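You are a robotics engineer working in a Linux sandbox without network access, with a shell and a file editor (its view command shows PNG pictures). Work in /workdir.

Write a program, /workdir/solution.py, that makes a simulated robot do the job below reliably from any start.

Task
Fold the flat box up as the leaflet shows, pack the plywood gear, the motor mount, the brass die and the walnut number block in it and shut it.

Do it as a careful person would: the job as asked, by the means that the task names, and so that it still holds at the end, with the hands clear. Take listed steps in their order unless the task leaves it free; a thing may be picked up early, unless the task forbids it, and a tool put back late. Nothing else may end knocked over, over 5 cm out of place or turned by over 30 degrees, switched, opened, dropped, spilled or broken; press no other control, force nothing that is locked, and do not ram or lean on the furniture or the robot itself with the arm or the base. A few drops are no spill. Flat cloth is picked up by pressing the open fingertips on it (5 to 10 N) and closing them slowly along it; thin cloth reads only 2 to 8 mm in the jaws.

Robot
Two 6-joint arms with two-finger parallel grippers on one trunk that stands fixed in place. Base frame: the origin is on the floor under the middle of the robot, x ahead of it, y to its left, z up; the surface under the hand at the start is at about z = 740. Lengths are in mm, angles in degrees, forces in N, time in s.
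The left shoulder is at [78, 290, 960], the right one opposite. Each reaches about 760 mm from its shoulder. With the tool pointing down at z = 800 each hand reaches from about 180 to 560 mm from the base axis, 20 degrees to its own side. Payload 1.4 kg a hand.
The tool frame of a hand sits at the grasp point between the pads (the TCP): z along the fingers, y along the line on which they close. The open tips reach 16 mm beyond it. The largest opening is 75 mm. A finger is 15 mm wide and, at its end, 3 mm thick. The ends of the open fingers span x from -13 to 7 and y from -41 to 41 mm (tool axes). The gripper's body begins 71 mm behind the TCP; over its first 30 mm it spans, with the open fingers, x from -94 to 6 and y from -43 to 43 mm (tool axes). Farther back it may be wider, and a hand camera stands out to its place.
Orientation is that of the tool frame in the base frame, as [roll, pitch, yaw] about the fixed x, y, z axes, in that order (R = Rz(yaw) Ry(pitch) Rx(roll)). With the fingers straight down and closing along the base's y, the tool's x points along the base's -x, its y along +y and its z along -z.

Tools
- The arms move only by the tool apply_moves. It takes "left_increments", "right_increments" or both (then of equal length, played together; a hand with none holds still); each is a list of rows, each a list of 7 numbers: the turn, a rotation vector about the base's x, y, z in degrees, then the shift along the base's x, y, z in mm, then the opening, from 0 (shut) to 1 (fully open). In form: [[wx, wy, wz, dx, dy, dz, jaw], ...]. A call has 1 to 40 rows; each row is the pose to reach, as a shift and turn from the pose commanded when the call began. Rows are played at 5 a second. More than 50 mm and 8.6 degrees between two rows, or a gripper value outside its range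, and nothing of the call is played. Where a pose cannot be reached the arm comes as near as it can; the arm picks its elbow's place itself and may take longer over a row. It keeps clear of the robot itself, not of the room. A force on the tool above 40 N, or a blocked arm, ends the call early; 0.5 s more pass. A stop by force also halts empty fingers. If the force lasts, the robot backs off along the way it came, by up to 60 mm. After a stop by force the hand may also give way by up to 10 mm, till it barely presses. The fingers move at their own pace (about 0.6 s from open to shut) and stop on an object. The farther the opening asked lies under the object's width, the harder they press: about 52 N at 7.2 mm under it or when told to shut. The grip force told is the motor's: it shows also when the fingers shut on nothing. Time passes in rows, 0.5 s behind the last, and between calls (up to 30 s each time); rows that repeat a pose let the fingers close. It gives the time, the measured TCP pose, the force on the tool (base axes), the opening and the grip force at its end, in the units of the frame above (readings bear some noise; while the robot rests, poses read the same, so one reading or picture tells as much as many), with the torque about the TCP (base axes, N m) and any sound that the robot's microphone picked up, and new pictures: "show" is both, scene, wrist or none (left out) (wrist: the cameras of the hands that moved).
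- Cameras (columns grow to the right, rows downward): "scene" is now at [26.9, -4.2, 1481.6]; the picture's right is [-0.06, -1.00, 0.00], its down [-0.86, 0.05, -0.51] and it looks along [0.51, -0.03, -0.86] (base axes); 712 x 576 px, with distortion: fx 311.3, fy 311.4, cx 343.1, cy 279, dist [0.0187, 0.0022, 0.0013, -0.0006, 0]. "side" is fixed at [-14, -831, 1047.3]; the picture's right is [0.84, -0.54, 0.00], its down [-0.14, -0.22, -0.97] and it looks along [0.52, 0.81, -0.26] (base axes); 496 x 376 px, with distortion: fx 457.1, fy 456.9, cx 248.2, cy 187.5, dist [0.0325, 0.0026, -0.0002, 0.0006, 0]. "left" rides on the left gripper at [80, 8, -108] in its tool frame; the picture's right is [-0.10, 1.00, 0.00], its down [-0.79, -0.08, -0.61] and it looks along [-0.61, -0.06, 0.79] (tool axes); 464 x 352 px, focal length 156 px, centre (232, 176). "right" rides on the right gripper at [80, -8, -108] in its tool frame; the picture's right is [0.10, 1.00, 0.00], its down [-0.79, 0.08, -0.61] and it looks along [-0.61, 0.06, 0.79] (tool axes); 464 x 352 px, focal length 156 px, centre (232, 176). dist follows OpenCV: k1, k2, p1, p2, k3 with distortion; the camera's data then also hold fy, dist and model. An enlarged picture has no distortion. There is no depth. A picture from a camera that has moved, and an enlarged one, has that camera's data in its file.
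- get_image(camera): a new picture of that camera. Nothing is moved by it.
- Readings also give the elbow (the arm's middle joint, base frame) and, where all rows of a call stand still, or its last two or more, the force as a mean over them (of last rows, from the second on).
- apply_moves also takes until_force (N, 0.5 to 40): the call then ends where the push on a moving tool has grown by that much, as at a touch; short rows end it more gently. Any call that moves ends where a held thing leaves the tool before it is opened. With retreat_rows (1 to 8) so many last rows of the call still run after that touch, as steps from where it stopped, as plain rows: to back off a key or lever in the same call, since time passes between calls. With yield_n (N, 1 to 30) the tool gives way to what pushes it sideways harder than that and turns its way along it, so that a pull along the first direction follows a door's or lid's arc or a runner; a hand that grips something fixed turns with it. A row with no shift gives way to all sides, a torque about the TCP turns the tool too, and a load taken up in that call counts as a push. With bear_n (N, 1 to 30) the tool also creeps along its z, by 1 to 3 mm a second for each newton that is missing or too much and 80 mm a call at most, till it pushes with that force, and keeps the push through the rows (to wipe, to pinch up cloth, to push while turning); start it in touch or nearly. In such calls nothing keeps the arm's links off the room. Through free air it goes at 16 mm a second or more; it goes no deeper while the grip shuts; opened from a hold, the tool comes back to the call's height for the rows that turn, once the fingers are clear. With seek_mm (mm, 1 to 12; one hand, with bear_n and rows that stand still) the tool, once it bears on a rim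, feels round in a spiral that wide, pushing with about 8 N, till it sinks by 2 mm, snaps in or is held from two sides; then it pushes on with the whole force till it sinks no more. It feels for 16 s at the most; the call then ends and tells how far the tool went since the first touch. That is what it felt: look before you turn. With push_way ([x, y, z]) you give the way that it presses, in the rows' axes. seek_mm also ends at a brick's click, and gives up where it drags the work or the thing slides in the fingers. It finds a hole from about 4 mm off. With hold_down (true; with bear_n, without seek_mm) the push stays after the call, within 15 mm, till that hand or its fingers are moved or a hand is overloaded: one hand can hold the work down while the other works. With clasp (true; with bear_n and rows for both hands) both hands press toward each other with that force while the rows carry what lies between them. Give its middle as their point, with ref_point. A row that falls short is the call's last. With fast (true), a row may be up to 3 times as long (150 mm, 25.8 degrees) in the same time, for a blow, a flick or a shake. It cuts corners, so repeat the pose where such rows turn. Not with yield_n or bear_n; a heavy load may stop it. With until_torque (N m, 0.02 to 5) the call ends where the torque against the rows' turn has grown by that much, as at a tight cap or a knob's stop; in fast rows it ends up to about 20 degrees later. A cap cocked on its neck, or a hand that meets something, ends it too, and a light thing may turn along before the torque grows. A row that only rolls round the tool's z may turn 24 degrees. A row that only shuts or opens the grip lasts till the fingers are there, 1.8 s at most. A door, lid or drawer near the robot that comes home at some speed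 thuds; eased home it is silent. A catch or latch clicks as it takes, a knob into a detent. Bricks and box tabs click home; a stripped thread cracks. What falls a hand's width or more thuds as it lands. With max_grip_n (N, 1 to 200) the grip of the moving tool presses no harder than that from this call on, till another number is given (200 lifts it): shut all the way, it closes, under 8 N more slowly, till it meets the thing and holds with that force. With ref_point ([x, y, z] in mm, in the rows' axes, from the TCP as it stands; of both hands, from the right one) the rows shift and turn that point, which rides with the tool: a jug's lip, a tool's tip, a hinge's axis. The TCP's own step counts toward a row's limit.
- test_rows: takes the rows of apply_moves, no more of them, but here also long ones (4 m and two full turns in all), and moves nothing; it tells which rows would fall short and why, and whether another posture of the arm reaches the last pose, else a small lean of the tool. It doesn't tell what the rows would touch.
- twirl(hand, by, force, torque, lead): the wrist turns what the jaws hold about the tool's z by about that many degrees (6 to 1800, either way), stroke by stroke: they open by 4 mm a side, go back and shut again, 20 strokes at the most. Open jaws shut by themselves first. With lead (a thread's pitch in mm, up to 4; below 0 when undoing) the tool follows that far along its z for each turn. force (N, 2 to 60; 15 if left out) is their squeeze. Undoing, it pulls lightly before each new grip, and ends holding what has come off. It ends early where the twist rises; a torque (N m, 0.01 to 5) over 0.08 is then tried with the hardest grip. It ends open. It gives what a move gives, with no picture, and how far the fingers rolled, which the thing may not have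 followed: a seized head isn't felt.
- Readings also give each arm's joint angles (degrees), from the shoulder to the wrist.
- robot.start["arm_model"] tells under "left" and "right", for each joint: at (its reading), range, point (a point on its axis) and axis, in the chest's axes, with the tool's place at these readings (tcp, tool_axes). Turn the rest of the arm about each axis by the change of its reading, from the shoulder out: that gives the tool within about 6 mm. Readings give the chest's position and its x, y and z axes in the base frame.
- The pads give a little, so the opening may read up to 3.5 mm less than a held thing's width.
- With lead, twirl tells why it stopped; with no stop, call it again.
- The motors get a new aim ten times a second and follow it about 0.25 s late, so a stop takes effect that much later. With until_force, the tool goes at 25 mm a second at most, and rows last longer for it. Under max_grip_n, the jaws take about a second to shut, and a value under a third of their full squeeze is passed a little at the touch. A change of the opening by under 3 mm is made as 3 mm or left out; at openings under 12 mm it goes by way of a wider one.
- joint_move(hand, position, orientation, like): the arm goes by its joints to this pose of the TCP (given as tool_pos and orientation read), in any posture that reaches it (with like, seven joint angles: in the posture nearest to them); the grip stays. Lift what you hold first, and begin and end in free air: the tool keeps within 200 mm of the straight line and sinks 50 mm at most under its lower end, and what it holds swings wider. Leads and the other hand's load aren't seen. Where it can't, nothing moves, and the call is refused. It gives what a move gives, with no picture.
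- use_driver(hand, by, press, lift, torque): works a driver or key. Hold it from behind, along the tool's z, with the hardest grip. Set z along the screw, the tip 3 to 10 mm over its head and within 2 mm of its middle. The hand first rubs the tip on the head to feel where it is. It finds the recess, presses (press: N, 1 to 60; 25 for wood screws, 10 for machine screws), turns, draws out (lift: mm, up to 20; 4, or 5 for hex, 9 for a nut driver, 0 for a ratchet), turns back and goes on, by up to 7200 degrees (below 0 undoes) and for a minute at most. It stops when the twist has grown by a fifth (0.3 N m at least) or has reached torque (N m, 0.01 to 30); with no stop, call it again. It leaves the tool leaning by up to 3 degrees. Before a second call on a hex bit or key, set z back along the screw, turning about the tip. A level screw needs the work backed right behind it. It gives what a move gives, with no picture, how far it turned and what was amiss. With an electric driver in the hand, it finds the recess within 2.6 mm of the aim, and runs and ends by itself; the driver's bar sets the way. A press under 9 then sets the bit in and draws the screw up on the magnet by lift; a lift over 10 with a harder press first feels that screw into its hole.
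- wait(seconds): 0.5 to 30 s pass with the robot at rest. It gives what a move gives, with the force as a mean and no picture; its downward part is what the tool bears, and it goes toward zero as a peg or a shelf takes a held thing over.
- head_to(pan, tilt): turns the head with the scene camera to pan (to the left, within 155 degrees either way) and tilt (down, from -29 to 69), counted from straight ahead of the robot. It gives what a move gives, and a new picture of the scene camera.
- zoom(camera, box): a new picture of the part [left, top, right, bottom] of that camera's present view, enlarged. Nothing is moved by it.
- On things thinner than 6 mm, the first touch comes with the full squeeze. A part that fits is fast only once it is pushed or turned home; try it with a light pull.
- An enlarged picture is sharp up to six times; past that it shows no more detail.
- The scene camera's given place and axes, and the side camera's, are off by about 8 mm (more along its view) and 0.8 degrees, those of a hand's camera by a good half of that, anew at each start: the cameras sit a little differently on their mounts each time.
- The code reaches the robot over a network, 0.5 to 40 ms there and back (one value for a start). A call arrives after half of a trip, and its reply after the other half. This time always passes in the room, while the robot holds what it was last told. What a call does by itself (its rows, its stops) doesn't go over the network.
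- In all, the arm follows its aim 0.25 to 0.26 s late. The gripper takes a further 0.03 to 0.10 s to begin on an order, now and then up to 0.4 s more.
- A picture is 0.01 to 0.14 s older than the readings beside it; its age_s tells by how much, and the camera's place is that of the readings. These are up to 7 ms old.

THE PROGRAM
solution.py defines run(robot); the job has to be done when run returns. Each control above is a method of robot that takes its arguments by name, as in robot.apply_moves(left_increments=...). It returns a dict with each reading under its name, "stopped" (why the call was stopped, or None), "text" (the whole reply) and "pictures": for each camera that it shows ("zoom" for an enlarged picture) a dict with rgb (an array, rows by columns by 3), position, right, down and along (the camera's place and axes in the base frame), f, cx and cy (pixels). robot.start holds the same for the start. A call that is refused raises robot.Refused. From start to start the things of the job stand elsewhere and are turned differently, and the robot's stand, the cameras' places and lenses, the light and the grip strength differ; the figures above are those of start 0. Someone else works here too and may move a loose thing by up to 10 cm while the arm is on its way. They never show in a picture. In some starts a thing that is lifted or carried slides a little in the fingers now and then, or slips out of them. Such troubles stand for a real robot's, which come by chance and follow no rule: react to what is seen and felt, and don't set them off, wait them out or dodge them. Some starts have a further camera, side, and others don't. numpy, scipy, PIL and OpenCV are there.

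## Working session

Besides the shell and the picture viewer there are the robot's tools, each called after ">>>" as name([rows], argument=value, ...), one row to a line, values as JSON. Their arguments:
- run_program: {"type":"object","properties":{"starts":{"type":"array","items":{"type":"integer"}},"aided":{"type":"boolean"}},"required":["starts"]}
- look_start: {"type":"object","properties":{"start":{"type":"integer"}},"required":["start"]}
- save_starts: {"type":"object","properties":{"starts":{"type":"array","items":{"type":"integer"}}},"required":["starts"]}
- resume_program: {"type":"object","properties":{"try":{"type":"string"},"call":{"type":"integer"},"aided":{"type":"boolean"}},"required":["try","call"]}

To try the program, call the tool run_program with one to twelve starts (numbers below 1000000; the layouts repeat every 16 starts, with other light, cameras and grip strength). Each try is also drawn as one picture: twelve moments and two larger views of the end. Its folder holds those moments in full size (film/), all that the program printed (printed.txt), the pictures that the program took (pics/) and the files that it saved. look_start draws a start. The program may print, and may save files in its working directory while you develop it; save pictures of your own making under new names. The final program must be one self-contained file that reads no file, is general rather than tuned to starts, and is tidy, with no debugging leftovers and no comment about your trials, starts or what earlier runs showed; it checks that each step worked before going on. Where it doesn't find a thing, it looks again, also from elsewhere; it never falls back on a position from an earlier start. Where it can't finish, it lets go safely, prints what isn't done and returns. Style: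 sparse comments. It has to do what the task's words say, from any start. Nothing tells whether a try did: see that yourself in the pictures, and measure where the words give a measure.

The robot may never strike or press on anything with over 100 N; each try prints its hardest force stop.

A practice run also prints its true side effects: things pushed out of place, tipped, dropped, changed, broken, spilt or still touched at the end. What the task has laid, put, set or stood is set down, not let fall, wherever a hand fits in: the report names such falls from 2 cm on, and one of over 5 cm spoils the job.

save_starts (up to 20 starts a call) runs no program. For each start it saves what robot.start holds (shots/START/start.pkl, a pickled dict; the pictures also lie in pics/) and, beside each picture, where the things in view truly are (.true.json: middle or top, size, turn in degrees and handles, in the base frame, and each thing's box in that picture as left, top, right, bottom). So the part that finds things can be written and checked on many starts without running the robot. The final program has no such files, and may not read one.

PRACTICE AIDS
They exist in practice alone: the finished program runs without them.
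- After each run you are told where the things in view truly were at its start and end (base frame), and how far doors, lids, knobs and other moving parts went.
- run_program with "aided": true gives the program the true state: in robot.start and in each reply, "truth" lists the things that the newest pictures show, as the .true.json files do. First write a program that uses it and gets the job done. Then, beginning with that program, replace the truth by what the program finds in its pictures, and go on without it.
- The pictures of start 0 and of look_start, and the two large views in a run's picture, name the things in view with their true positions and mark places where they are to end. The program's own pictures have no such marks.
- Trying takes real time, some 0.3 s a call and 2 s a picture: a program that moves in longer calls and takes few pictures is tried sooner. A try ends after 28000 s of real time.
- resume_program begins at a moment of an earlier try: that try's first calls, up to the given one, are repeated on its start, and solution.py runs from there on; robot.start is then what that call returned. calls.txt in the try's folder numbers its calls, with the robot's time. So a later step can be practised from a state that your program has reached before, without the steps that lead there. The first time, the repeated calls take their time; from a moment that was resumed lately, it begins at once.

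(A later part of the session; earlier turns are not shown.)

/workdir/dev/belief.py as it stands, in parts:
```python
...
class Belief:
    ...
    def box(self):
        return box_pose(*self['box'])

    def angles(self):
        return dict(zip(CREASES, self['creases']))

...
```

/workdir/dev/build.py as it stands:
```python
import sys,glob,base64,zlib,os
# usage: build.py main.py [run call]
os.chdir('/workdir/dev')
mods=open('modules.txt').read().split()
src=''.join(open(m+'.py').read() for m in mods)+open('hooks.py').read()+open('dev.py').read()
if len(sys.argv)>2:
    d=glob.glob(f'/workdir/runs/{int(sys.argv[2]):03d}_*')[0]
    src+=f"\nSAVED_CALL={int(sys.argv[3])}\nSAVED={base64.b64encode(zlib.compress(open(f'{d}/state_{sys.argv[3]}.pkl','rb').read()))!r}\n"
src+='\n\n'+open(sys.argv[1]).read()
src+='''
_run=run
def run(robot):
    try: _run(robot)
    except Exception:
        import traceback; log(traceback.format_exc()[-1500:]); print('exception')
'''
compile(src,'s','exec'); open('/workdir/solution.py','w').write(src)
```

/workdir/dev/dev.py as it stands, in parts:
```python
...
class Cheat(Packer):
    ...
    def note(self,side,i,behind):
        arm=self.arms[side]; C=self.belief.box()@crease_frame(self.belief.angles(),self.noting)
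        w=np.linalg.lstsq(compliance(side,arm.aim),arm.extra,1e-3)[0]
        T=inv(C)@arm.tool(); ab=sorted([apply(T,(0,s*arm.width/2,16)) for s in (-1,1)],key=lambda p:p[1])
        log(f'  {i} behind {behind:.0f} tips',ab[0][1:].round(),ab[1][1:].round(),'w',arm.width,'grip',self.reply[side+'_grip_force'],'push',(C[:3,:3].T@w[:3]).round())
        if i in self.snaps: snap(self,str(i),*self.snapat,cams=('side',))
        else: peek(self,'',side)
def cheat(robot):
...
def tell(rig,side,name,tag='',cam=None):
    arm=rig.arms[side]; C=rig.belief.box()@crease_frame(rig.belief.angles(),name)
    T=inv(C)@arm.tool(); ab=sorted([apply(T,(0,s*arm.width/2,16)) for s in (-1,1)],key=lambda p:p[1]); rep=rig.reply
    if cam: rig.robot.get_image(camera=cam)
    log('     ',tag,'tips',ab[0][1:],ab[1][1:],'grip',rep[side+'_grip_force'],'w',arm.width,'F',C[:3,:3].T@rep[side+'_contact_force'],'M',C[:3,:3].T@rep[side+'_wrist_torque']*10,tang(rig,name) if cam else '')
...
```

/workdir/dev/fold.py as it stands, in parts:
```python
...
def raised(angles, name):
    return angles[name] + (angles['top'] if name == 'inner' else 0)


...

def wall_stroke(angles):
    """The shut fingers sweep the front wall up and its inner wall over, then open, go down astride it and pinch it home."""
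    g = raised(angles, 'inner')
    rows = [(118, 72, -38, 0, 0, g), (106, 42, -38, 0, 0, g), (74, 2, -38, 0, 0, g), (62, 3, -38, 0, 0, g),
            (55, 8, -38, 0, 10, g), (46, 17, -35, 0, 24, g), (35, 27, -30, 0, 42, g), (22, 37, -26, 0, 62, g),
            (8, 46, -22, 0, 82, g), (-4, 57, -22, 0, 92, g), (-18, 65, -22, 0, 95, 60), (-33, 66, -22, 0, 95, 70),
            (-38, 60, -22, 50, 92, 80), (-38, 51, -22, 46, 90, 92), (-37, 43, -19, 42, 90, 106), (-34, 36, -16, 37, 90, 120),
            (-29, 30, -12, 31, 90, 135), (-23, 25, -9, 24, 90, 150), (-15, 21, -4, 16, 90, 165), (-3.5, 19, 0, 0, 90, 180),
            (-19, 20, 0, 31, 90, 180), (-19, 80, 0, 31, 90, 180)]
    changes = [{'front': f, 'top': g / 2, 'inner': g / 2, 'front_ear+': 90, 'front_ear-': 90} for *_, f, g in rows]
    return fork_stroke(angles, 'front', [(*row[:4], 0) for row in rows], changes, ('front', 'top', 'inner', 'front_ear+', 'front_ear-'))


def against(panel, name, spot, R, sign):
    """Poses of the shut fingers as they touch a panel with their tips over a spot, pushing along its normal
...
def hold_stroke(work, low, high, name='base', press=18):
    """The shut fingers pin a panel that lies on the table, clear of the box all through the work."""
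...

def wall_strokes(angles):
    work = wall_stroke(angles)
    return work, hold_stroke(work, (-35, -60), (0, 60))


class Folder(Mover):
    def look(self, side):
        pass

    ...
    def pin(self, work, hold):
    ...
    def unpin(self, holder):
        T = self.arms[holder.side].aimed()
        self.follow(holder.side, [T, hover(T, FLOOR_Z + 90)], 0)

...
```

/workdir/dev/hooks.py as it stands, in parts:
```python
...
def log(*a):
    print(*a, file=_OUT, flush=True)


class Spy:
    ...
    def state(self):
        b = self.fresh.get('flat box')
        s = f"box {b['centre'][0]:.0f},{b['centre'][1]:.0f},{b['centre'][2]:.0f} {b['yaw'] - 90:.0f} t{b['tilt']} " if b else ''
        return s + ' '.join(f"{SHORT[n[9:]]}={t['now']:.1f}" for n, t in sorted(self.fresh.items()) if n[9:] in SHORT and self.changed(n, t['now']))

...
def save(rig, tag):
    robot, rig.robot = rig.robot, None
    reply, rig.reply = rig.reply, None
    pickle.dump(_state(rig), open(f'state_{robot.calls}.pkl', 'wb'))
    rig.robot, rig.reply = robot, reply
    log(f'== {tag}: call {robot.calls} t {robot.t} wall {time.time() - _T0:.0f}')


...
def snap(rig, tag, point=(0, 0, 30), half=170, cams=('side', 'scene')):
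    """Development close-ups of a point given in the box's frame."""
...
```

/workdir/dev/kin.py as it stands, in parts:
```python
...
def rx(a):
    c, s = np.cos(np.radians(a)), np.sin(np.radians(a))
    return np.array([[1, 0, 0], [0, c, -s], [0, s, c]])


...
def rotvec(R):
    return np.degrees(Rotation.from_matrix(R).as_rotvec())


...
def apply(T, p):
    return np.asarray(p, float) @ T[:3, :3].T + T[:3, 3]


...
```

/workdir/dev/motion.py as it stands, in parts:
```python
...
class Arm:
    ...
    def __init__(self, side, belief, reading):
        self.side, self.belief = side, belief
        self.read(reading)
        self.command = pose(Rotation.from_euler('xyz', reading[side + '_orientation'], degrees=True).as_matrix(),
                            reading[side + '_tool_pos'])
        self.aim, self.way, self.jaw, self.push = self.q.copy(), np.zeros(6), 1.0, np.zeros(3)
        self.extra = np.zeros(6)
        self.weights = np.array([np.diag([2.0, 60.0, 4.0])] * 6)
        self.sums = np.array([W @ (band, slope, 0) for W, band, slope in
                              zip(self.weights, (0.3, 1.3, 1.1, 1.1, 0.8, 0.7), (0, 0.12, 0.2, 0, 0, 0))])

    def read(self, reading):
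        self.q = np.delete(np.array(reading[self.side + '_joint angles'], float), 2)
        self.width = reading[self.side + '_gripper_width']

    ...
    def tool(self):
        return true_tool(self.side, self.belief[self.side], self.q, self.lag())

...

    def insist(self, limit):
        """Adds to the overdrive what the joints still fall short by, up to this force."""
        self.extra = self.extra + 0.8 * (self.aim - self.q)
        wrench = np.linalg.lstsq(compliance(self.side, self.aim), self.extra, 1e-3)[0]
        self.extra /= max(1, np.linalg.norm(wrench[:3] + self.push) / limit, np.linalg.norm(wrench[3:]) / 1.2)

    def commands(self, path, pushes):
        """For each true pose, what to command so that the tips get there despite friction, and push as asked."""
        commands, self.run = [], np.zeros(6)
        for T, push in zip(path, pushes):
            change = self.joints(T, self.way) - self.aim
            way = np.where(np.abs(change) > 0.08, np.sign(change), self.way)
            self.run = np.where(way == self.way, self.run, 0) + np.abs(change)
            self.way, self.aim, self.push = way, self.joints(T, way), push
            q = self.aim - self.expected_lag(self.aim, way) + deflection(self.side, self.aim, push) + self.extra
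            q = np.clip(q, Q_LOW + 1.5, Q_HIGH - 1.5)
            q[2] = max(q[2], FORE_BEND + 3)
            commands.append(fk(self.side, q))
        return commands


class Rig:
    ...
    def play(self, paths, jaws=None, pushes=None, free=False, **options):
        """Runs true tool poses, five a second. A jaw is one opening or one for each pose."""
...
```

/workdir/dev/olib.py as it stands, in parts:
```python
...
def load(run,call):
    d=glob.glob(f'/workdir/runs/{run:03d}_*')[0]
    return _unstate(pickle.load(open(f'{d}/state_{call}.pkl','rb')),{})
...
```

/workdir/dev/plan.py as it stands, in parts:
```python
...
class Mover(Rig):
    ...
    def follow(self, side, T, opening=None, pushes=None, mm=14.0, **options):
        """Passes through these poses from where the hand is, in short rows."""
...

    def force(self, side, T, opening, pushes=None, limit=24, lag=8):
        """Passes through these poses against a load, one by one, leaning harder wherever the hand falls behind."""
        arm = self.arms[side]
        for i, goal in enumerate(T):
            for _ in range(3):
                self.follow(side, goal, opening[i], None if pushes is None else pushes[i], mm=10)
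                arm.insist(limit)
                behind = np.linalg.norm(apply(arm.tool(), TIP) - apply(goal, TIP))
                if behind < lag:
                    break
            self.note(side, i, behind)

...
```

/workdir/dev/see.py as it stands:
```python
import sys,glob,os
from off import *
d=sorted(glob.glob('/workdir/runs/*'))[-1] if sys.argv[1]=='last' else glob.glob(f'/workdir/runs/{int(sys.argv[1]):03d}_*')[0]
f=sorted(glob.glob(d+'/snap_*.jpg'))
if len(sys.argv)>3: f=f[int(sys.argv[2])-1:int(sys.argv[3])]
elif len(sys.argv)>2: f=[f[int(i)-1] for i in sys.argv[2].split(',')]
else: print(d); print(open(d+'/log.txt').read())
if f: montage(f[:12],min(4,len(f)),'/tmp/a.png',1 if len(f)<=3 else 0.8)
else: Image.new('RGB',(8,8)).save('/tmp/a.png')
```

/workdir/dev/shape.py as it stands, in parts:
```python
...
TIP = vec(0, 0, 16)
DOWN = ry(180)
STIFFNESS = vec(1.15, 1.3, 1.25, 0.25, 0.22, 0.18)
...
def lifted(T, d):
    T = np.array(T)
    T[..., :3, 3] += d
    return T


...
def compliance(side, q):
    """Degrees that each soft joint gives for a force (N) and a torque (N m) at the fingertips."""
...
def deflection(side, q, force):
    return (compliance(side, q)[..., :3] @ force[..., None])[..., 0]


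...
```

View /tmp/a.png

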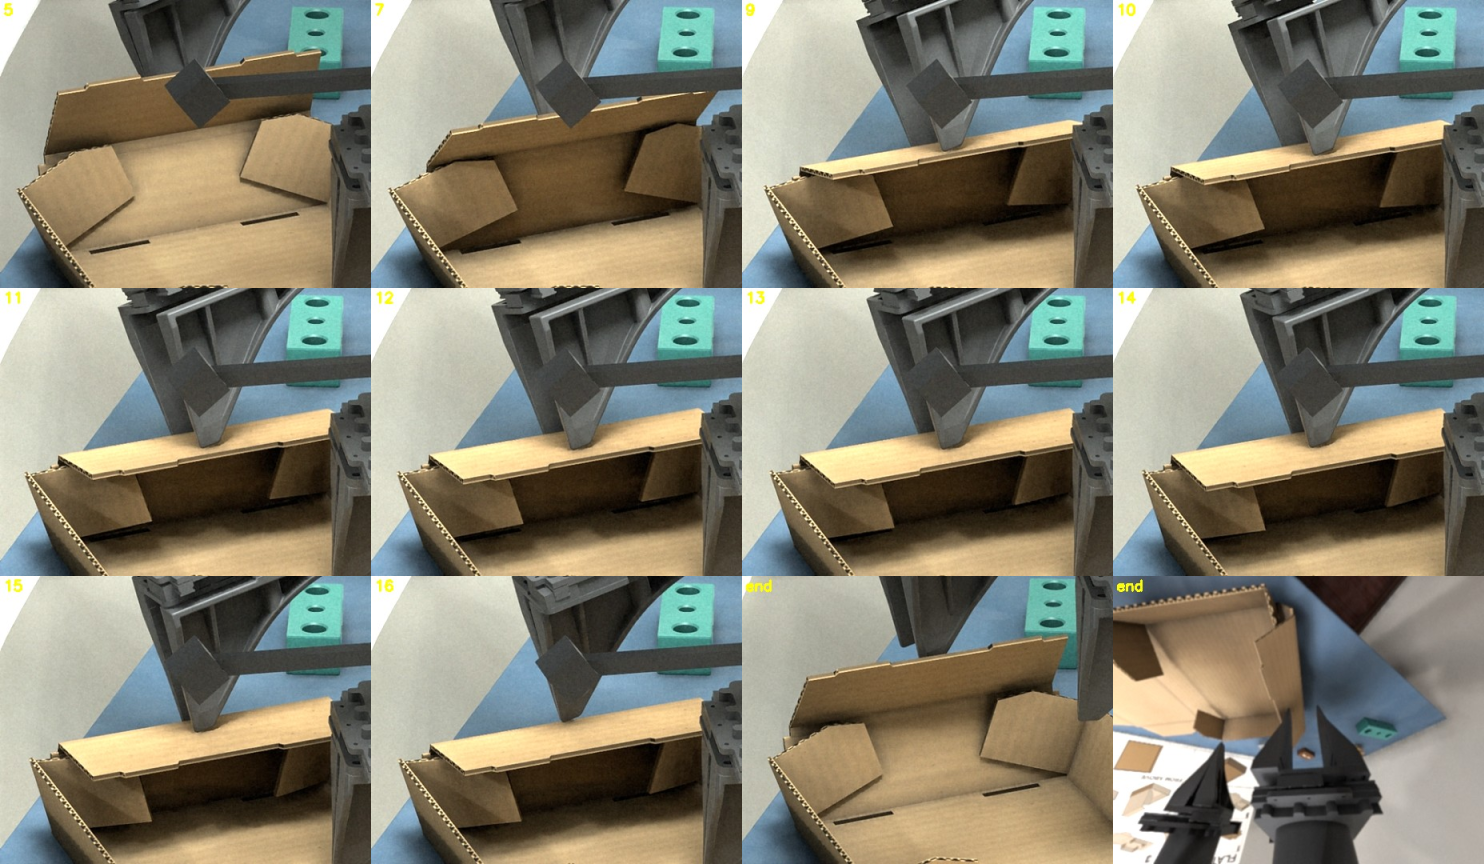

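```bash
cd /workdir/dev; python3 - <<'E'
s=open('motion.py').read()
s=s.replace("        self.extra = np.zeros(6)\n","        self.load = np.zeros(6)\n")
s=s.replace("+ deflection(self.side, self.aim, push) + self.extra\n","+ compliance(self.side, self.aim) @ (self.load + np.r_[push, 0, 0, 0])\n")
a=s.index('    def insist'); b=s.index('    def commands')
s=s[:a]+'''    def insist(self, goal, limit):
        """Leans harder toward a pose, up to this force. Gives how far the fingertips are from it."""
        T, give = self.tool(), compliance(self.side, self.aim)
        error = np.r_[(apply(goal, TIP) - apply(T, TIP)) / 1000, np.radians(rotvec(goal[:3, :3] @ T[:3, :3].T))]
        softness = (give.T * STIFFNESS) @ np.radians(give) + np.diag([0.001] * 3 + [0.15] * 3)
        for part, step, most in zip((self.load[:3], self.load[3:]), np.linalg.solve(softness, error).reshape(2, 3), (limit, 0.5)):
            part += step
            part /= max(1, np.linalg.norm(part) / most)
        return 1000 * np.linalg.norm(error[:3])

'''+s[b:]
open('motion.py','w').write(s)
s=open('plan.py').read()
s=s[:s.index('    def force(')]+'''    def force(self, side, goal, opening, limit=27, lag=7, tries=4):
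        """Goes to a pose against a load, leaning harder while the hand falls behind. Gives by how much it still does."""
        for _ in range(tries):
            self.follow(side, goal, opening, mm=10)
            behind = self.arms[side].insist(goal, limit)
            if behind < lag:
                break
        return behind

    def relax(self, side):
        arm = self.arms[side]
        arm.load = np.zeros(6)
        self.play({side: [arm.tool()] * 2})
'''
open('plan.py','w').write(s)
s=open('fold.py').read()
a=s.index('def wall_stroke('); b=s.index('    changes = [{\'front\': f')
s=s[:a]+'''def wall_stroke(angles):
    """The shut fingers sweep the front wall up and its inner wall over, then open, go down astride it and pinch it home.
    Rows: the inner fingertip's place and height, the hand's roll, the opening, the wall's angle and that of its inner part."""
    f, g = angles['front'], raised(angles, 'inner')
    rows = [(y, z, roll, 0, max(a, f), g) for a, y, z, roll in (
        (0, 62, 3, -38), (12, 53, 8, -38), (26, 44, 16, -35), (44, 33, 27, -30), (62, 21, 37, -26), (82, 8, 46, -22))
        if a >= min(f - 10, 62)]
    y, z, roll = rows[0][:3]
    rows = [(y + 12 - rise * np.tan(np.radians(roll)), z + rise, roll, 0, f, g) for rise in (70, 40, 0)] + rows
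    rows += [(-4, 57, -22, 0, 92, g), (-20, 66, -22, 0, 95, 60), (-38, 64, -22, 0, 95, 70), (-39, 54, -22, 0, 95, 85),
             (-38, 51, -22, 50, 90, 92), (-37, 43, -19, 44, 90, 106), (-34, 36, -16, 38, 90, 120),
             (-29, 30, -12, 31, 90, 135), (-23, 25, -9, 24, 90, 150), (-15, 21, -4, 16, 90, 165), (-3.5, 19, 0, 0, 90, 180),
             (-19, 20, 0, 31, 90, 180), (-19, 80, 0, 31, 90, 180)]
'''+s[b:]
open('fold.py','w').write(s)
s=open('dev.py').read()
s=s.replace("w=np.linalg.lstsq(compliance(side,arm.aim),arm.extra,1e-3)[0]","w=arm.load").replace("'extra'","'load'")
s=s.replace("(C[:3,:3].T@w[:3]).round())","(C[:3,:3].T@w[:3]).round(),(C[:3,:3].T@w[3:]*10).round())")
open('dev.py','w').write(s)
E
cat > e7.py <<'E'
def run(robot):
    rig=cheat(robot); rig.look('right')
    way,holder=rig.pin(*wall_strokes(rig.belief.angles()))
    T=rig.belief.box()@way.T; s=way.side; log(s,way.score,holder.T[2][:3,3],rotvec(way.T[-1][:3,:3]@DOWN))
    rig.noting='front'; rig.snaps=(11,12,13,14,15,16,17,18,19); rig.snapat=((90,0,35),110)
    rig.follow(s,T[:3],0)
    h=rig.arms[holder.side]; h0=apply(h.tool(),TIP)
    for i in range(3,len(T)-2):
        shift=(apply(h.tool(),TIP)-h0)*(1,1,0)
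        b=rig.force(s,lifted(T[i],shift),way.opening[i]); log('     shift',shift); rig.note(s,i,b)
        if b>18: break
    rig.relax(s)
    rig.follow(s,T[-2:],way.opening[-2:])
    rig.unpin(holder); rig.look(s)
    snap(rig,'end',*rig.snapat,cams=('side',s))
    save(rig,'front')
E
python3 build.py e7.py 32 285
```

```text
(no output)
```

>>> resume_program(try="032_start14", call=285, aided=true)

```text
start 14: the program ran to its end; ended at 491 s after 30 calls; force stops 0; side effects: parts box inner is still touched; picture: runs/034_start14/film.png
truly, at the start (base frame, mm): flat box middle [325.0, -154.0, 741.0], turned 123.0 degrees; plywood gear middle [702.0, 155.0, 749.0], turned 101.0 degrees; flat box inside top [324.0, -155.0, 743.0], turned 123.0 degrees; motor mount middle [558.0, -33.0, 748.0], turned 109.0 degrees; brass die middle [504.0, 60.0, 748.0], turned 18.0 degrees; walnut number block middle [713.0, -9.0, 749.0], turned 27.0 degrees; flat box right side middle [264.0, -60.0, 741.0], turned to -0.0 degrees (shut 90.0, open 0.0); flat box back wall middle [236.0, -213.0, 741.0], turned to -0.0 degrees (shut 90.0, open 0.0); flat box front wall middle [415.0, -96.0, 741.0], turned to -0.0 degrees (shut 90.0, open 0.0); flat box right back ear middle [175.0, -119.0, 741.0], turned to 0.0 degrees (shut 90.0, open 0.0); flat box right front ear middle [354.0, -2.0, 741.0], turned to -0.0 degrees (shut 90.0, open 0.0); flat box left side middle [387.0, -248.0, 741.0], turned to 0.0 degrees (shut 90.0, open 0.0); flat box wall top middle [439.0, -80.0, 741.0], turned to -0.0 degrees (shut 90.0, open 0.0); flat box inner wall middle [463.0, -64.0, 741.0], turned to -0.0 degrees (shut 90.0, open 0.0); flat box left back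 ear middle [297.0, -306.0, 741.0], turned to 0.0 degrees (shut 90.0, open 0.0); flat box left front ear middle [477.0, -189.0, 741.0], turned to -0.0 degrees (shut 90.0, open 0.0)
truly, at the end (base frame, mm): flat box middle [385.0, -118.0, 741.0], turned 175.0 degrees; plywood gear middle [701.0, 121.0, 765.0], turned 148.0 degrees; flat box inside top [384.0, -120.0, 743.0], turned 175.0 degrees; motor mount middle [596.0, -128.0, 748.0], turned 90.0 degrees; brass die middle [614.0, 34.0, 748.0], turned 0.0 degrees; walnut number block middle [684.0, -36.0, 749.0], turned 27.0 degrees; flat box inner wall middle [395.0, -9.0, 813.0], turned to 42.8 degrees (shut 90.0, open 0.0); flat box wall top middle [395.0, -5.0, 786.0], turned to 4.4 degrees (shut 90.0, open 0.0); flat box front wall middle [393.0, -22.0, 762.0], turned to 54.2 degrees (shut 90.0, open 0.0); flat box left side middle [481.0, -127.0, 765.0], turned to 67.1 degrees (shut 90.0, open 0.0); flat box left front ear middle [463.0, -39.0, 776.0], turned to 73.9 degrees (shut 90.0, open 0.0); flat box right front ear middle [322.0, -26.0, 776.0], turned to 73.9 degrees (shut 90.0, open 0.0); flat box left back ear middle [448.0, -210.0, 776.0], turned to 74.8 degrees (shut 90.0, open 0.0); flat box back wall middle [375.0, -225.0, 741.0], turned to 0.0 degrees (shut 90.0, open 0.0); flat box right back ear middle [306.0, -197.0, 776.0], turned to 75.0 degrees (shut 90.0, open 0.0); flat box right side middle [288.0, -109.0, 765.0], turned to 66.7 degrees (shut 90.0, open 0.0)
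truly, parts that move: flat box right side turns from 90 (shut) to 0 (open) degrees: -0 at the start, -0 to 67.6 on the way, 66.7 at the end; flat box back wall turns from 90 (shut) to 0 (open) degrees: -0 at the start, -0 to 0.2 on the way, 0 at the end; flat box front wall turns from 90 (shut) to 0 (open) degrees: -0 at the start, -0.4 to 78.3 on the way, 54.2 at the end; flat box right back ear turns from 90 (shut) to 0 (open) degrees: 0 at the start, 0 to 75.2 on the way, 75 at the end; flat box right front ear turns from 90 (shut) to 0 (open) degrees: -0 at the start, -0 to 84.4 on the way, 73.9 at the end; flat box left side turns from 90 (shut) to 0 (open) degrees: 0 at the start, 0 to 68.2 on the way, 67.1 at the end; flat box wall top turns from 90 (shut) to 0 (open) degrees: -0 at the start, -0 to 7.4 on the way, 4.4 at the end; flat box inner wall turns from 90 (shut) to 0 (open) degrees: -0 at the start, -0 to 57.4 on the way, 42.8 at the end
```

```bash
cd /workdir/dev; python3 see.py last | cut -c1-170
```

```text
/workdir/runs/034_start14
   look 462.5 box 393,-80,742 81 t0 inner=43.0 back_ear-=74.9 front_ear-=73.5 back_ear+=75.2 front_ear+=73.5 side+=67.6 top=3.1
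   look 467.3 box 393,-80,742 81 t0 side-=68.2
   look 472.6 box 393,-80,741 81 t0 
left 10.598437978902446 [-36.2 -43.9  17.8] [ -9.4  -9.4 -89.6]
     shift [0. 0. 0.]
  3 behind 5 tips [67.  5.] [67.  5.] w 0.0 grip 38.7 push [-0. -1. -0.] [ 0. -0. -0.]
   *  box 393,-80,741 81 t0 front=1.0 inner=53.3 top=5.6
     shift [0. 0. 0.]
  4 behind 6 tips [59.  8.] [59.  8.] w 0.0 grip 38.2 push [-1. -4.  1.] [-0. -1. -0.]
   *  box 393,-80,741 81 t0 front=6.2 inner=56.1 top=6.7
     shift [-0.  -0.1 -0. ]
  5 behind 10 tips [52. 14.] [52. 14.] w 0.0 grip 38.7 push [  1. -12.  -0.] [-4. -1.  0.]
   *  box 390,-84,741 82 t0 front=13.0 inner=53.1
     shift [-2.  -2.4 -0. ]
  6 behind 20 tips [26. 42.] [26. 42.] w 0.0 grip 38.8 push [  1.   1. -10.] [-5. -0. -0.]
   *  box 388,-91,741 85 t0 front=49.0 inner=42.9 top=4.5
   look 491.0 box 385,-118,741 85 t0 front=54.2 side-=67.1 side+=66.7
   [1] end side: box 385,-118,741 85 t0 
   [2] end left: box 385,-118,741 85 t0 
== front: call 315 t 491.0 wall 83
```

View /tmp/a.png

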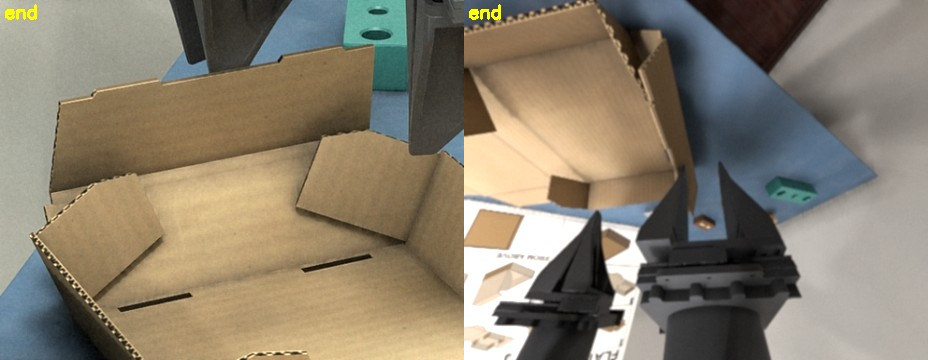

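```bash
cd /workdir/dev; python3 - <<'E'
s=open('fold.py').read()
a=s.index('def wall_stroke('); b=s.index('    changes = [{\'front\': f')
s=s[:a]+'''def on_inner_wall(front, fold, distance):
    return sum(length * rx(angle)[1:, 1] for length, angle in ((51, front), (7, front + fold / 7), (distance, front + fold)))


def lift_rows(f, g):
    """The jaws take the inner wall and draw the front wall part of the way up by it.
    Rows: the inner fingertip's place and height, the hand's roll, the opening, the wall's angle and that of its inner part."""
    y, z = on_inner_wall(f, 75 - f, 18)
    wide = min(on_inner_wall(f, g, 48)[0] - y + 24, 60)
    rows = [(y - 14 + rise / 4, z + 3 + rise, -15, wide, f, g) for rise in (60, 0)]
    for a in (f, f, 18, 36, 54, 74, 74, 50, 36):
        roll = 0.42 * a - 15
        rows.append((*on_inner_wall(a, 90 + roll - a, 18), roll, 0, a, 90 + roll - a))
    y, z = rows[-1][:2]
    return rows + [(y - 12, z, 0, 40, 32, g), (y - 12, z + 52, -10, 40, 32, g)]


def roll_rows(f, g):
    """The shut fingers sweep the front wall up and its inner wall over, then open, go down astride it and pinch it home."""
    rows = [(y, z, roll, 0, max(a, f), g) for a, y, z, roll in (
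        (32, 36, 14, -35), (45, 31, 24, -32), (60, 22, 33, -28), (75, 12, 39, -25), (88, 3, 45, -22)) if a >= min(f - 8, 60)]
    y, z, roll = rows[0][:3]
    rows = [(y + 14 - rise * np.tan(np.radians(roll)), z + rise, roll, 0, f, g) for rise in (80, 40, 0)] + rows
    return rows + [(-4, 57, -22, 0, 92, g), (-20, 66, -22, 0, 95, 60), (-38, 64, -22, 0, 95, 70), (-39, 54, -22, 0, 95, 85),
                   (-38, 51, -22, 50, 90, 92), (-37, 43, -19, 44, 90, 106), (-34, 36, -16, 38, 90, 120),
                   (-29, 30, -12, 31, 90, 135), (-23, 25, -9, 24, 90, 150), (-15, 21, -4, 16, 90, 165), (-3.5, 19, 0, 0, 90, 180),
                   (-19, 20, 0, 31, 90, 180), (-19, 80, 0, 31, 90, 180)]


def wall_stroke(angles, rows):
'''+s[b:]
s=s.replace('''def wall_strokes(angles):
    work = wall_stroke(angles)
    return work, hold_stroke(work, (-35, -60), (0, 60))''','''def wall_strokes(angles, rows):
    work = wall_stroke(angles, rows(angles['front'], raised(angles, 'inner')))
    return work, hold_stroke(work, (-45, -30), (-10, 30), press=22)''')
s+='''
    def lift_front(self):
        way, holder = self.pin(*wall_strokes(self.belief.angles(), lift_rows))
        side, T = way.side, self.belief.box() @ way.T
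        self.follow(side, T[:9], way.opening[:9], mm=9)
        tell(self, side, 'front', 'lifted', side); log(self.robot.state())
        self.robot.wait(seconds=2)
        self.follow(side, T[9:], way.opening[9:])
        self.unpin(holder)
        self.look(side)
'''
open('fold.py','w').write(s)
E
cat > e7.py <<'E'
def run(robot):
    rig=cheat(robot); rig.look('right')
    if rig.belief['front']<25:
        rig.lift_front(); save(rig,'lifted')
    way,holder=rig.pin(*wall_strokes(rig.belief.angles(),roll_rows))
    T=rig.belief.box()@way.T; s=way.side; log(s,way.score,holder.T[2][:3,3],rotvec(way.T[-1][:3,:3]@DOWN))
    rig.noting='front'; rig.snaps=(10,11,12,13,14,15,16,17,18); rig.snapat=((90,0,35),110)
    rig.follow(s,T[:3],0)
    for i in range(3,len(T)-2):
        b=rig.force(s,T[i],way.opening[i]); rig.note(s,i,b)
        if b>25: break
    rig.relax(s)
    rig.follow(s,T[-2:],way.opening[-2:])
    rig.unpin(holder); rig.look(s)
    snap(rig,'end',*rig.snapat,cams=('side',s))
    save(rig,'front')
E
python3 build.py e7.py 32 285
```

```text
(no output)
```

>>> resume_program(try="032_start14", call=285, aided=true)

```text
start 14: the program ran to its end; ended at 518 s after 49 calls; force stops 0; side effects: parts box is still touched; parts box inner is still touched; picture: runs/035_start14/film.png
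truly, at the start (base frame, mm): flat box middle [325.0, -154.0, 741.0], turned 123.0 degrees; plywood gear middle [702.0, 155.0, 749.0], turned 101.0 degrees; flat box inside top [324.0, -155.0, 743.0], turned 123.0 degrees; motor mount middle [558.0, -33.0, 748.0], turned 109.0 degrees; brass die middle [504.0, 60.0, 748.0], turned 18.0 degrees; walnut number block middle [713.0, -9.0, 749.0], turned 27.0 degrees; flat box right side middle [264.0, -60.0, 741.0], turned to -0.0 degrees (shut 90.0, open 0.0); flat box back wall middle [236.0, -213.0, 741.0], turned to -0.0 degrees (shut 90.0, open 0.0); flat box front wall middle [415.0, -96.0, 741.0], turned to -0.0 degrees (shut 90.0, open 0.0); flat box right back ear middle [175.0, -119.0, 741.0], turned to 0.0 degrees (shut 90.0, open 0.0); flat box right front ear middle [354.0, -2.0, 741.0], turned to -0.0 degrees (shut 90.0, open 0.0); flat box left side middle [387.0, -248.0, 741.0], turned to 0.0 degrees (shut 90.0, open 0.0); flat box wall top middle [439.0, -80.0, 741.0], turned to -0.0 degrees (shut 90.0, open 0.0); flat box inner wall middle [463.0, -64.0, 741.0], turned to -0.0 degrees (shut 90.0, open 0.0); flat box left back ear middle [297.0, -306.0, 741.0], turned to 0.0 degrees (shut 90.0, open 0.0); flat box left front ear middle [477.0, -189.0, 741.0], turned to -0.0 degrees (shut 90.0, open 0.0)
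truly, at the end (base frame, mm): flat box middle [393.0, -80.0, 741.0], turned 171.0 degrees; plywood gear middle [701.0, 121.0, 765.0], turned 148.0 degrees; flat box inside top [393.0, -81.0, 743.0], turned 171.0 degrees; motor mount middle [596.0, -128.0, 748.0], turned 90.0 degrees; brass die middle [614.0, 34.0, 748.0], turned 0.0 degrees; walnut number block middle [684.0, -36.0, 749.0], turned 27.0 degrees; flat box inner wall middle [404.0, -9.0, 804.0], turned to 81.4 degrees (shut 90.0, open 0.0); flat box wall top middle [408.0, 15.0, 794.0], turned to 10.1 degrees (shut 90.0, open 0.0); flat box back wall middle [376.0, -185.0, 742.0], turned to 0.2 degrees (shut 90.0, open 0.0); flat box front wall middle [407.0, 8.0, 766.0], turned to 74.6 degrees (shut 90.0, open 0.0); flat box left back ear middle [445.0, -178.0, 773.0], turned to 68.9 degrees (shut 90.0, open 0.0); flat box right front ear middle [342.0, 11.0, 774.0], turned to 84.8 degrees (shut 90.0, open 0.0); flat box left side middle [485.0, -95.0, 766.0], turned to 75.2 degrees (shut 90.0, open 0.0); flat box right back ear middle [314.0, -153.0, 773.0], turned to 75.2 degrees (shut 90.0, open 0.0); flat box left front ear middle [470.0, -10.0, 774.0], turned to 84.9 degrees (shut 90.0, open 0.0); flat box right side middle [301.0, -65.0, 766.0], turned to 75.1 degrees (shut 90.0, open 0.0)
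truly, parts that move: flat box right side turns from 90 (shut) to 0 (open) degrees: -0 at the start, -0 to 75.1 on the way, 75.1 at the end; flat box back wall turns from 90 (shut) to 0 (open) degrees: -0 at the start, -0 to 0.2 on the way, 0.2 at the end; flat box front wall turns from 90 (shut) to 0 (open) degrees: -0 at the start, -0.4 to 95.2 on the way, 74.6 at the end; flat box right back ear turns from 90 (shut) to 0 (open) degrees: 0 at the start, 0 to 75.2 on the way, 75.2 at the end; flat box right front ear turns from 90 (shut) to 0 (open) degrees: -0 at the start, -0 to 112.1 on the way, 84.8 at the end; flat box left side turns from 90 (shut) to 0 (open) degrees: 0 at the start, 0 to 75.5 on the way, 75.2 at the end; flat box wall top turns from 90 (shut) to 0 (open) degrees: -0 at the start, -0 to 11.6 on the way, 10.1 at the end; flat box inner wall turns from 90 (shut) to 0 (open) degrees: -0 at the start, -0 to 81.4 on the way, 81.4 at the end
exception
```

```bash
cd /workdir/dev; python3 see.py last | cut -c1-170
```

```text
/workdir/runs/035_start14
   look 462.5 box 393,-80,742 81 t0 inner=43.0 back_ear-=74.9 front_ear-=73.5 back_ear+=75.2 front_ear+=73.5 side+=67.6 top=3.1
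   look 469.2 box 393,-80,742 81 t0 side-=68.2
   look 473.6 box 393,-80,741 81 t0 
      lifted tips [20.5 75.2] [22.3 75.9] grip 55.1 w 2.0 F [-2.6  4.5 -2.1] M [ 0.3 -1.2 -2.9] 57.6
box 393,-80,741 81 t0 front=57.6 inner=44.4 front_ear-=74.7 front_ear+=74.4 top=6.3
   look 486.8 box 393,-80,741 81 t0 front=28.9 inner=43.3 top=4.2
== lifted: call 297 t 486.8 wall 53
   look 491.8 box 393,-80,741 81 t0 
   look 496.3 box 393,-80,741 81 t0 back_ear-=70.4 side-=69.3
left 4.894502718704732 [-34.4 -12.5  17.7] [ -9.4  -9.4 -89.6]
  3 behind 6 tips [42. 15.] [42. 15.] w 0.0 grip 41.9 push [-0. -3. -0.] [-0.  0. -1.]
   *  box 393,-80,741 81 t0 front=34.5
  4 behind 4 tips [28. 26.] [28. 26.] w 0.0 grip 41.9 push [-1. -2.  1.] [-0.  0. -1.]
   *  box 393,-80,741 81 t0 front=54.1
  5 behind 4 tips [24. 32.] [24. 32.] w 0.0 grip 41.8 push [-1. -1.  2.] [-0.  0. -1.]
   *  box 393,-80,741 81 t0 front=61.3 back_ear-=69.5 front_ear-=77.3 front_ear+=76.2
  6 behind 4 tips [15. 38.] [15. 38.] w 0.0 grip 41.7 push [-1. -2.  2.] [-0.  0. -0.]
   *  box 393,-80,741 81 t0 front=72.2 front_ear-=82.3 front_ear+=81.5
  7 behind 7 tips [ 9. 45.] [ 9. 45.] w 0.0 grip 42.1 push [-1. -3.  2.] [-1.  0. -0.]
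   *  box 393,-80,741 81 t0 front=82.1 front_ear-=86.4 front_ear+=86.1
  8 behind 5 tips [-1. 59.] [-1. 59.] w 0.0 grip 41.1 push [-0. -3.  2.] [-1.  0. -0.]
   *  box 393,-80,741 81 t0 front=92.2 inner=39.6 front_ear-=96.8 front_ear+=98.0 top=3.1
  9 behind 13 tips [-29.  76.] [-29.  76.] w 0.0 grip 42.1 push [-1.  2. -4.] [-4.  1. -1.]
   *  box 393,-80,741 81 t0 front=86.9 inner=59.2 front_ear-=92.3 side-=71.7 front_ear+=94.5 side+=69.5 top=6.6
  10 behind 6 tips [-36.  70.] [-36.  70.] w 0.0 grip 41.9 push [-2.  0. -6.] [-3. -0. -1.]
   [1] 10 side: box 393,-80,741 81 t0 front=92.5 inner=62.5 front_ear-=102.0 side-=73.1 front_ear+=104.8 side+=71.2
  11 behind 8 tips [-41.  63.] [-41.  63.] w 0.0 grip 41.9 push [ -2.  -2. -13.] [-1.  0. -1.]
   [2] 11 side: box 393,-80,741 81 t0 front=95.2 inner=65.2 front_ear-=109.3 side-=75.1 front_ear+=112.1 side+=74.1 top=11.6
   >> 334 stops so far: 1
   >> 334 stopped in row 1 (left hand): the arm was blocked (hand on something outside); the commanded pose is now the measured one
Traceback (most recent call last):
  File "solution.py", line 1544, in run
    try: _run(robot)
         ~~~~^^^^^^^
  File "solution.py", line 1534, in run
    b=rig.force(s,T[i],way.opening[i]); rig.note(s,i,b)
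  File "solution.py", line 972, in force
    self.follow(side, goal, opening, mm=10)
    ~~~~~~~~~~~^^^^^^^^^^^^^^^^^^^^^^^^^^^^
  File "solution.py", line 967, in follow
    self.play({side: path}, {side: np.clip(jaws, 0, 1)}, {side: forces}, **options)
    ~~~~~~~~~^^^^^^^^^^^^^^^^^^^^^^^^^^^^^^^^^^^^^^^^^^^^^^^^^^^^^^^^^^^^^^^^^^^^^^
  File "solution.py", line 735, in play
    self.send({side: r[:40] for side, r in rows.items()}, options)
    ~~~~~~~~~^^^^^^^^^^^^^^^^^^^^^^^^^^^^^^^^^^^^^^^^^^^^^^^^^^^^^
  File "solution.py", line 753, in send
    raise Trouble('a move was cut short: %s' % self.reply['stopped'])
<run_path>.Trouble: a move was cut short: stopped in row 1 (left hand): the arm was blocked (hand on something outside); the commanded pose is now the measured one
```

View /tmp/a.png

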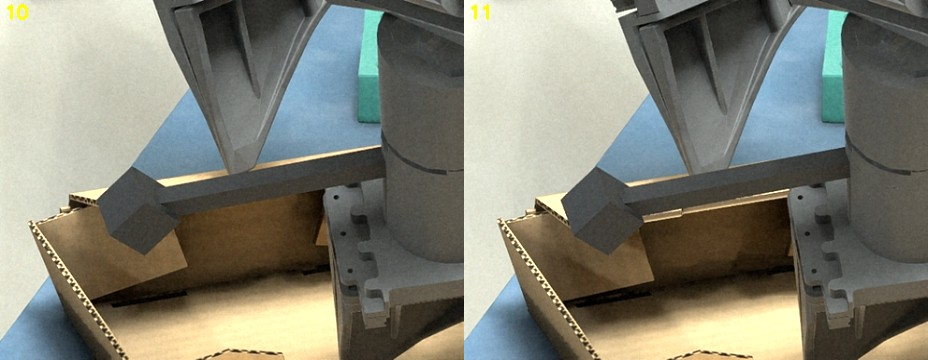

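```bash
cd /workdir/dev; ls -la; wc -l *.py; cat modules.txt; cat build.py
```

```text
total 200
drwxr-xr-x 3 agent agent  4096 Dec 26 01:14 .
drwxr-xr-x 7 agent agent  4096 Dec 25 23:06 ..
-rw-r--r-- 1 agent agent  5133 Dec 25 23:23 belief.py
-rw-r--r-- 1 agent agent   717 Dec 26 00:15 build.py
-rw-r--r-- 1 agent agent  1360 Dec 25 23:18 cal1.py
-rw-r--r-- 1 agent agent  1545 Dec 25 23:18 cal2.py
-rw-r--r-- 1 agent agent  2850 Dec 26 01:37 dev.py
-rw-r--r-- 1 agent agent  1233 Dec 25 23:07 e1.py
-rw-r--r-- 1 agent agent  1332 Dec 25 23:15 e2.py
-rw-r--r-- 1 agent agent  1824 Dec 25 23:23 e3.py
-rw-r--r-- 1 agent agent  1010 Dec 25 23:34 e4.py
-rw-r--r-- 1 agent agent  1790 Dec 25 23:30 e5.py
-rw-r--r-- 1 agent agent  3160 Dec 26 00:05 e6.py
-rw-r--r-- 1 agent agent   704 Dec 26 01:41 e7.py
-rw-r--r-- 1 agent agent  2629 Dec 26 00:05 ex.py
-rw-r--r-- 1 agent agent 14338 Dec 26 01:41 fold.py
-rw-r--r-- 1 agent agent  2344 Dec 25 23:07 h0.py
-rw-r--r-- 1 agent agent  4954 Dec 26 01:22 hooks.py
-rw-r--r-- 1 agent agent   649 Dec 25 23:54 k1.py
-rw-r--r-- 1 agent agent  2880 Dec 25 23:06 kin.py
-rw-r--r-- 1 agent agent   897 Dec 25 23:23 lib.py
-rw-r--r-- 1 agent agent  2791 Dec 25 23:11 model.py
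-rw-r--r-- 1 agent agent    52 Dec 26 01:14 modules.txt
-rw-r--r-- 1 agent agent  7203 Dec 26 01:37 motion.py
-rw-r--r-- 1 agent agent  1493 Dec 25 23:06 off.py
drwxr-xr-x 2 agent agent  4096 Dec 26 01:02 old
-rw-r--r-- 1 agent agent   528 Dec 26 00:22 olib.py
-rw-r--r-- 1 agent agent  4284 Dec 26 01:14 pack.py
-rw-r--r-- 1 agent agent 10989 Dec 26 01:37 plan.py
-rw-r--r-- 1 agent agent   502 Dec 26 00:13 see.py
-rw-r--r-- 1 agent agent  5681 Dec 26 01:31 shape.py
-rw-r--r-- 1 agent agent   852 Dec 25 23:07 showlog.py
-rw-r--r-- 1 agent agent  1052 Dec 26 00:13 t1.py
-rw-r--r-- 1 agent agent   306 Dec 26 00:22 t2.py
-rw-r--r-- 1 agent agent  1309 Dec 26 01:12 t3.py
-rw-r--r-- 1 agent agent   793 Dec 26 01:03 t4.py
-rw-r--r-- 1 agent agent  1070 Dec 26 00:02 top.py
-rw-r--r-- 1 agent agent  8697 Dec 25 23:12 vision.py
  111 belief.py
   17 build.py
   19 cal1.py
   23 cal2.py
   47 dev.py
   25 e1.py
   26 e2.py
   32 e3.py
   19 e4.py
   29 e5.py
   50 e6.py
   16 e7.py
   40 ex.py
  280 fold.py
   43 h0.py
  124 hooks.py
   13 k1.py
   99 kin.py
   16 lib.py
   76 model.py
  157 motion.py
   33 off.py
   12 olib.py
   87 pack.py
  220 plan.py
    9 see.py
  125 shape.py
   17 showlog.py
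   17 t1.py
    6 t2.py
   23 t3.py
   24 t4.py
   19 top.py
  193 vision.py
 2047 total
kin shape model vision belief motion plan fold pack
import sys,glob,base64,zlib,os
# usage: build.py main.py [run call]
os.chdir('/workdir/dev')
mods=open('modules.txt').read().split()
src=''.join(open(m+'.py').read() for m in mods)+open('hooks.py').read()+open('dev.py').read()
if len(sys.argv)>2:
    d=glob.glob(f'/workdir/runs/{int(sys.argv[2]):03d}_*')[0]
    src+=f"\nSAVED_CALL={int(sys.argv[3])}\nSAVED={base64.b64encode(zlib.compress(open(f'{d}/state_{sys.argv[3]}.pkl','rb').read()))!r}\n"
src+='\n\n'+open(sys.argv[1]).read()
src+='''
_run=run
def run(robot):
    try: _run(robot)
    except Exception:
        import traceback; log(traceback.format_exc()[-1500:]); print('exception')
'''
compile(src,'s','exec'); open('/workdir/solution.py','w').write(src)
```

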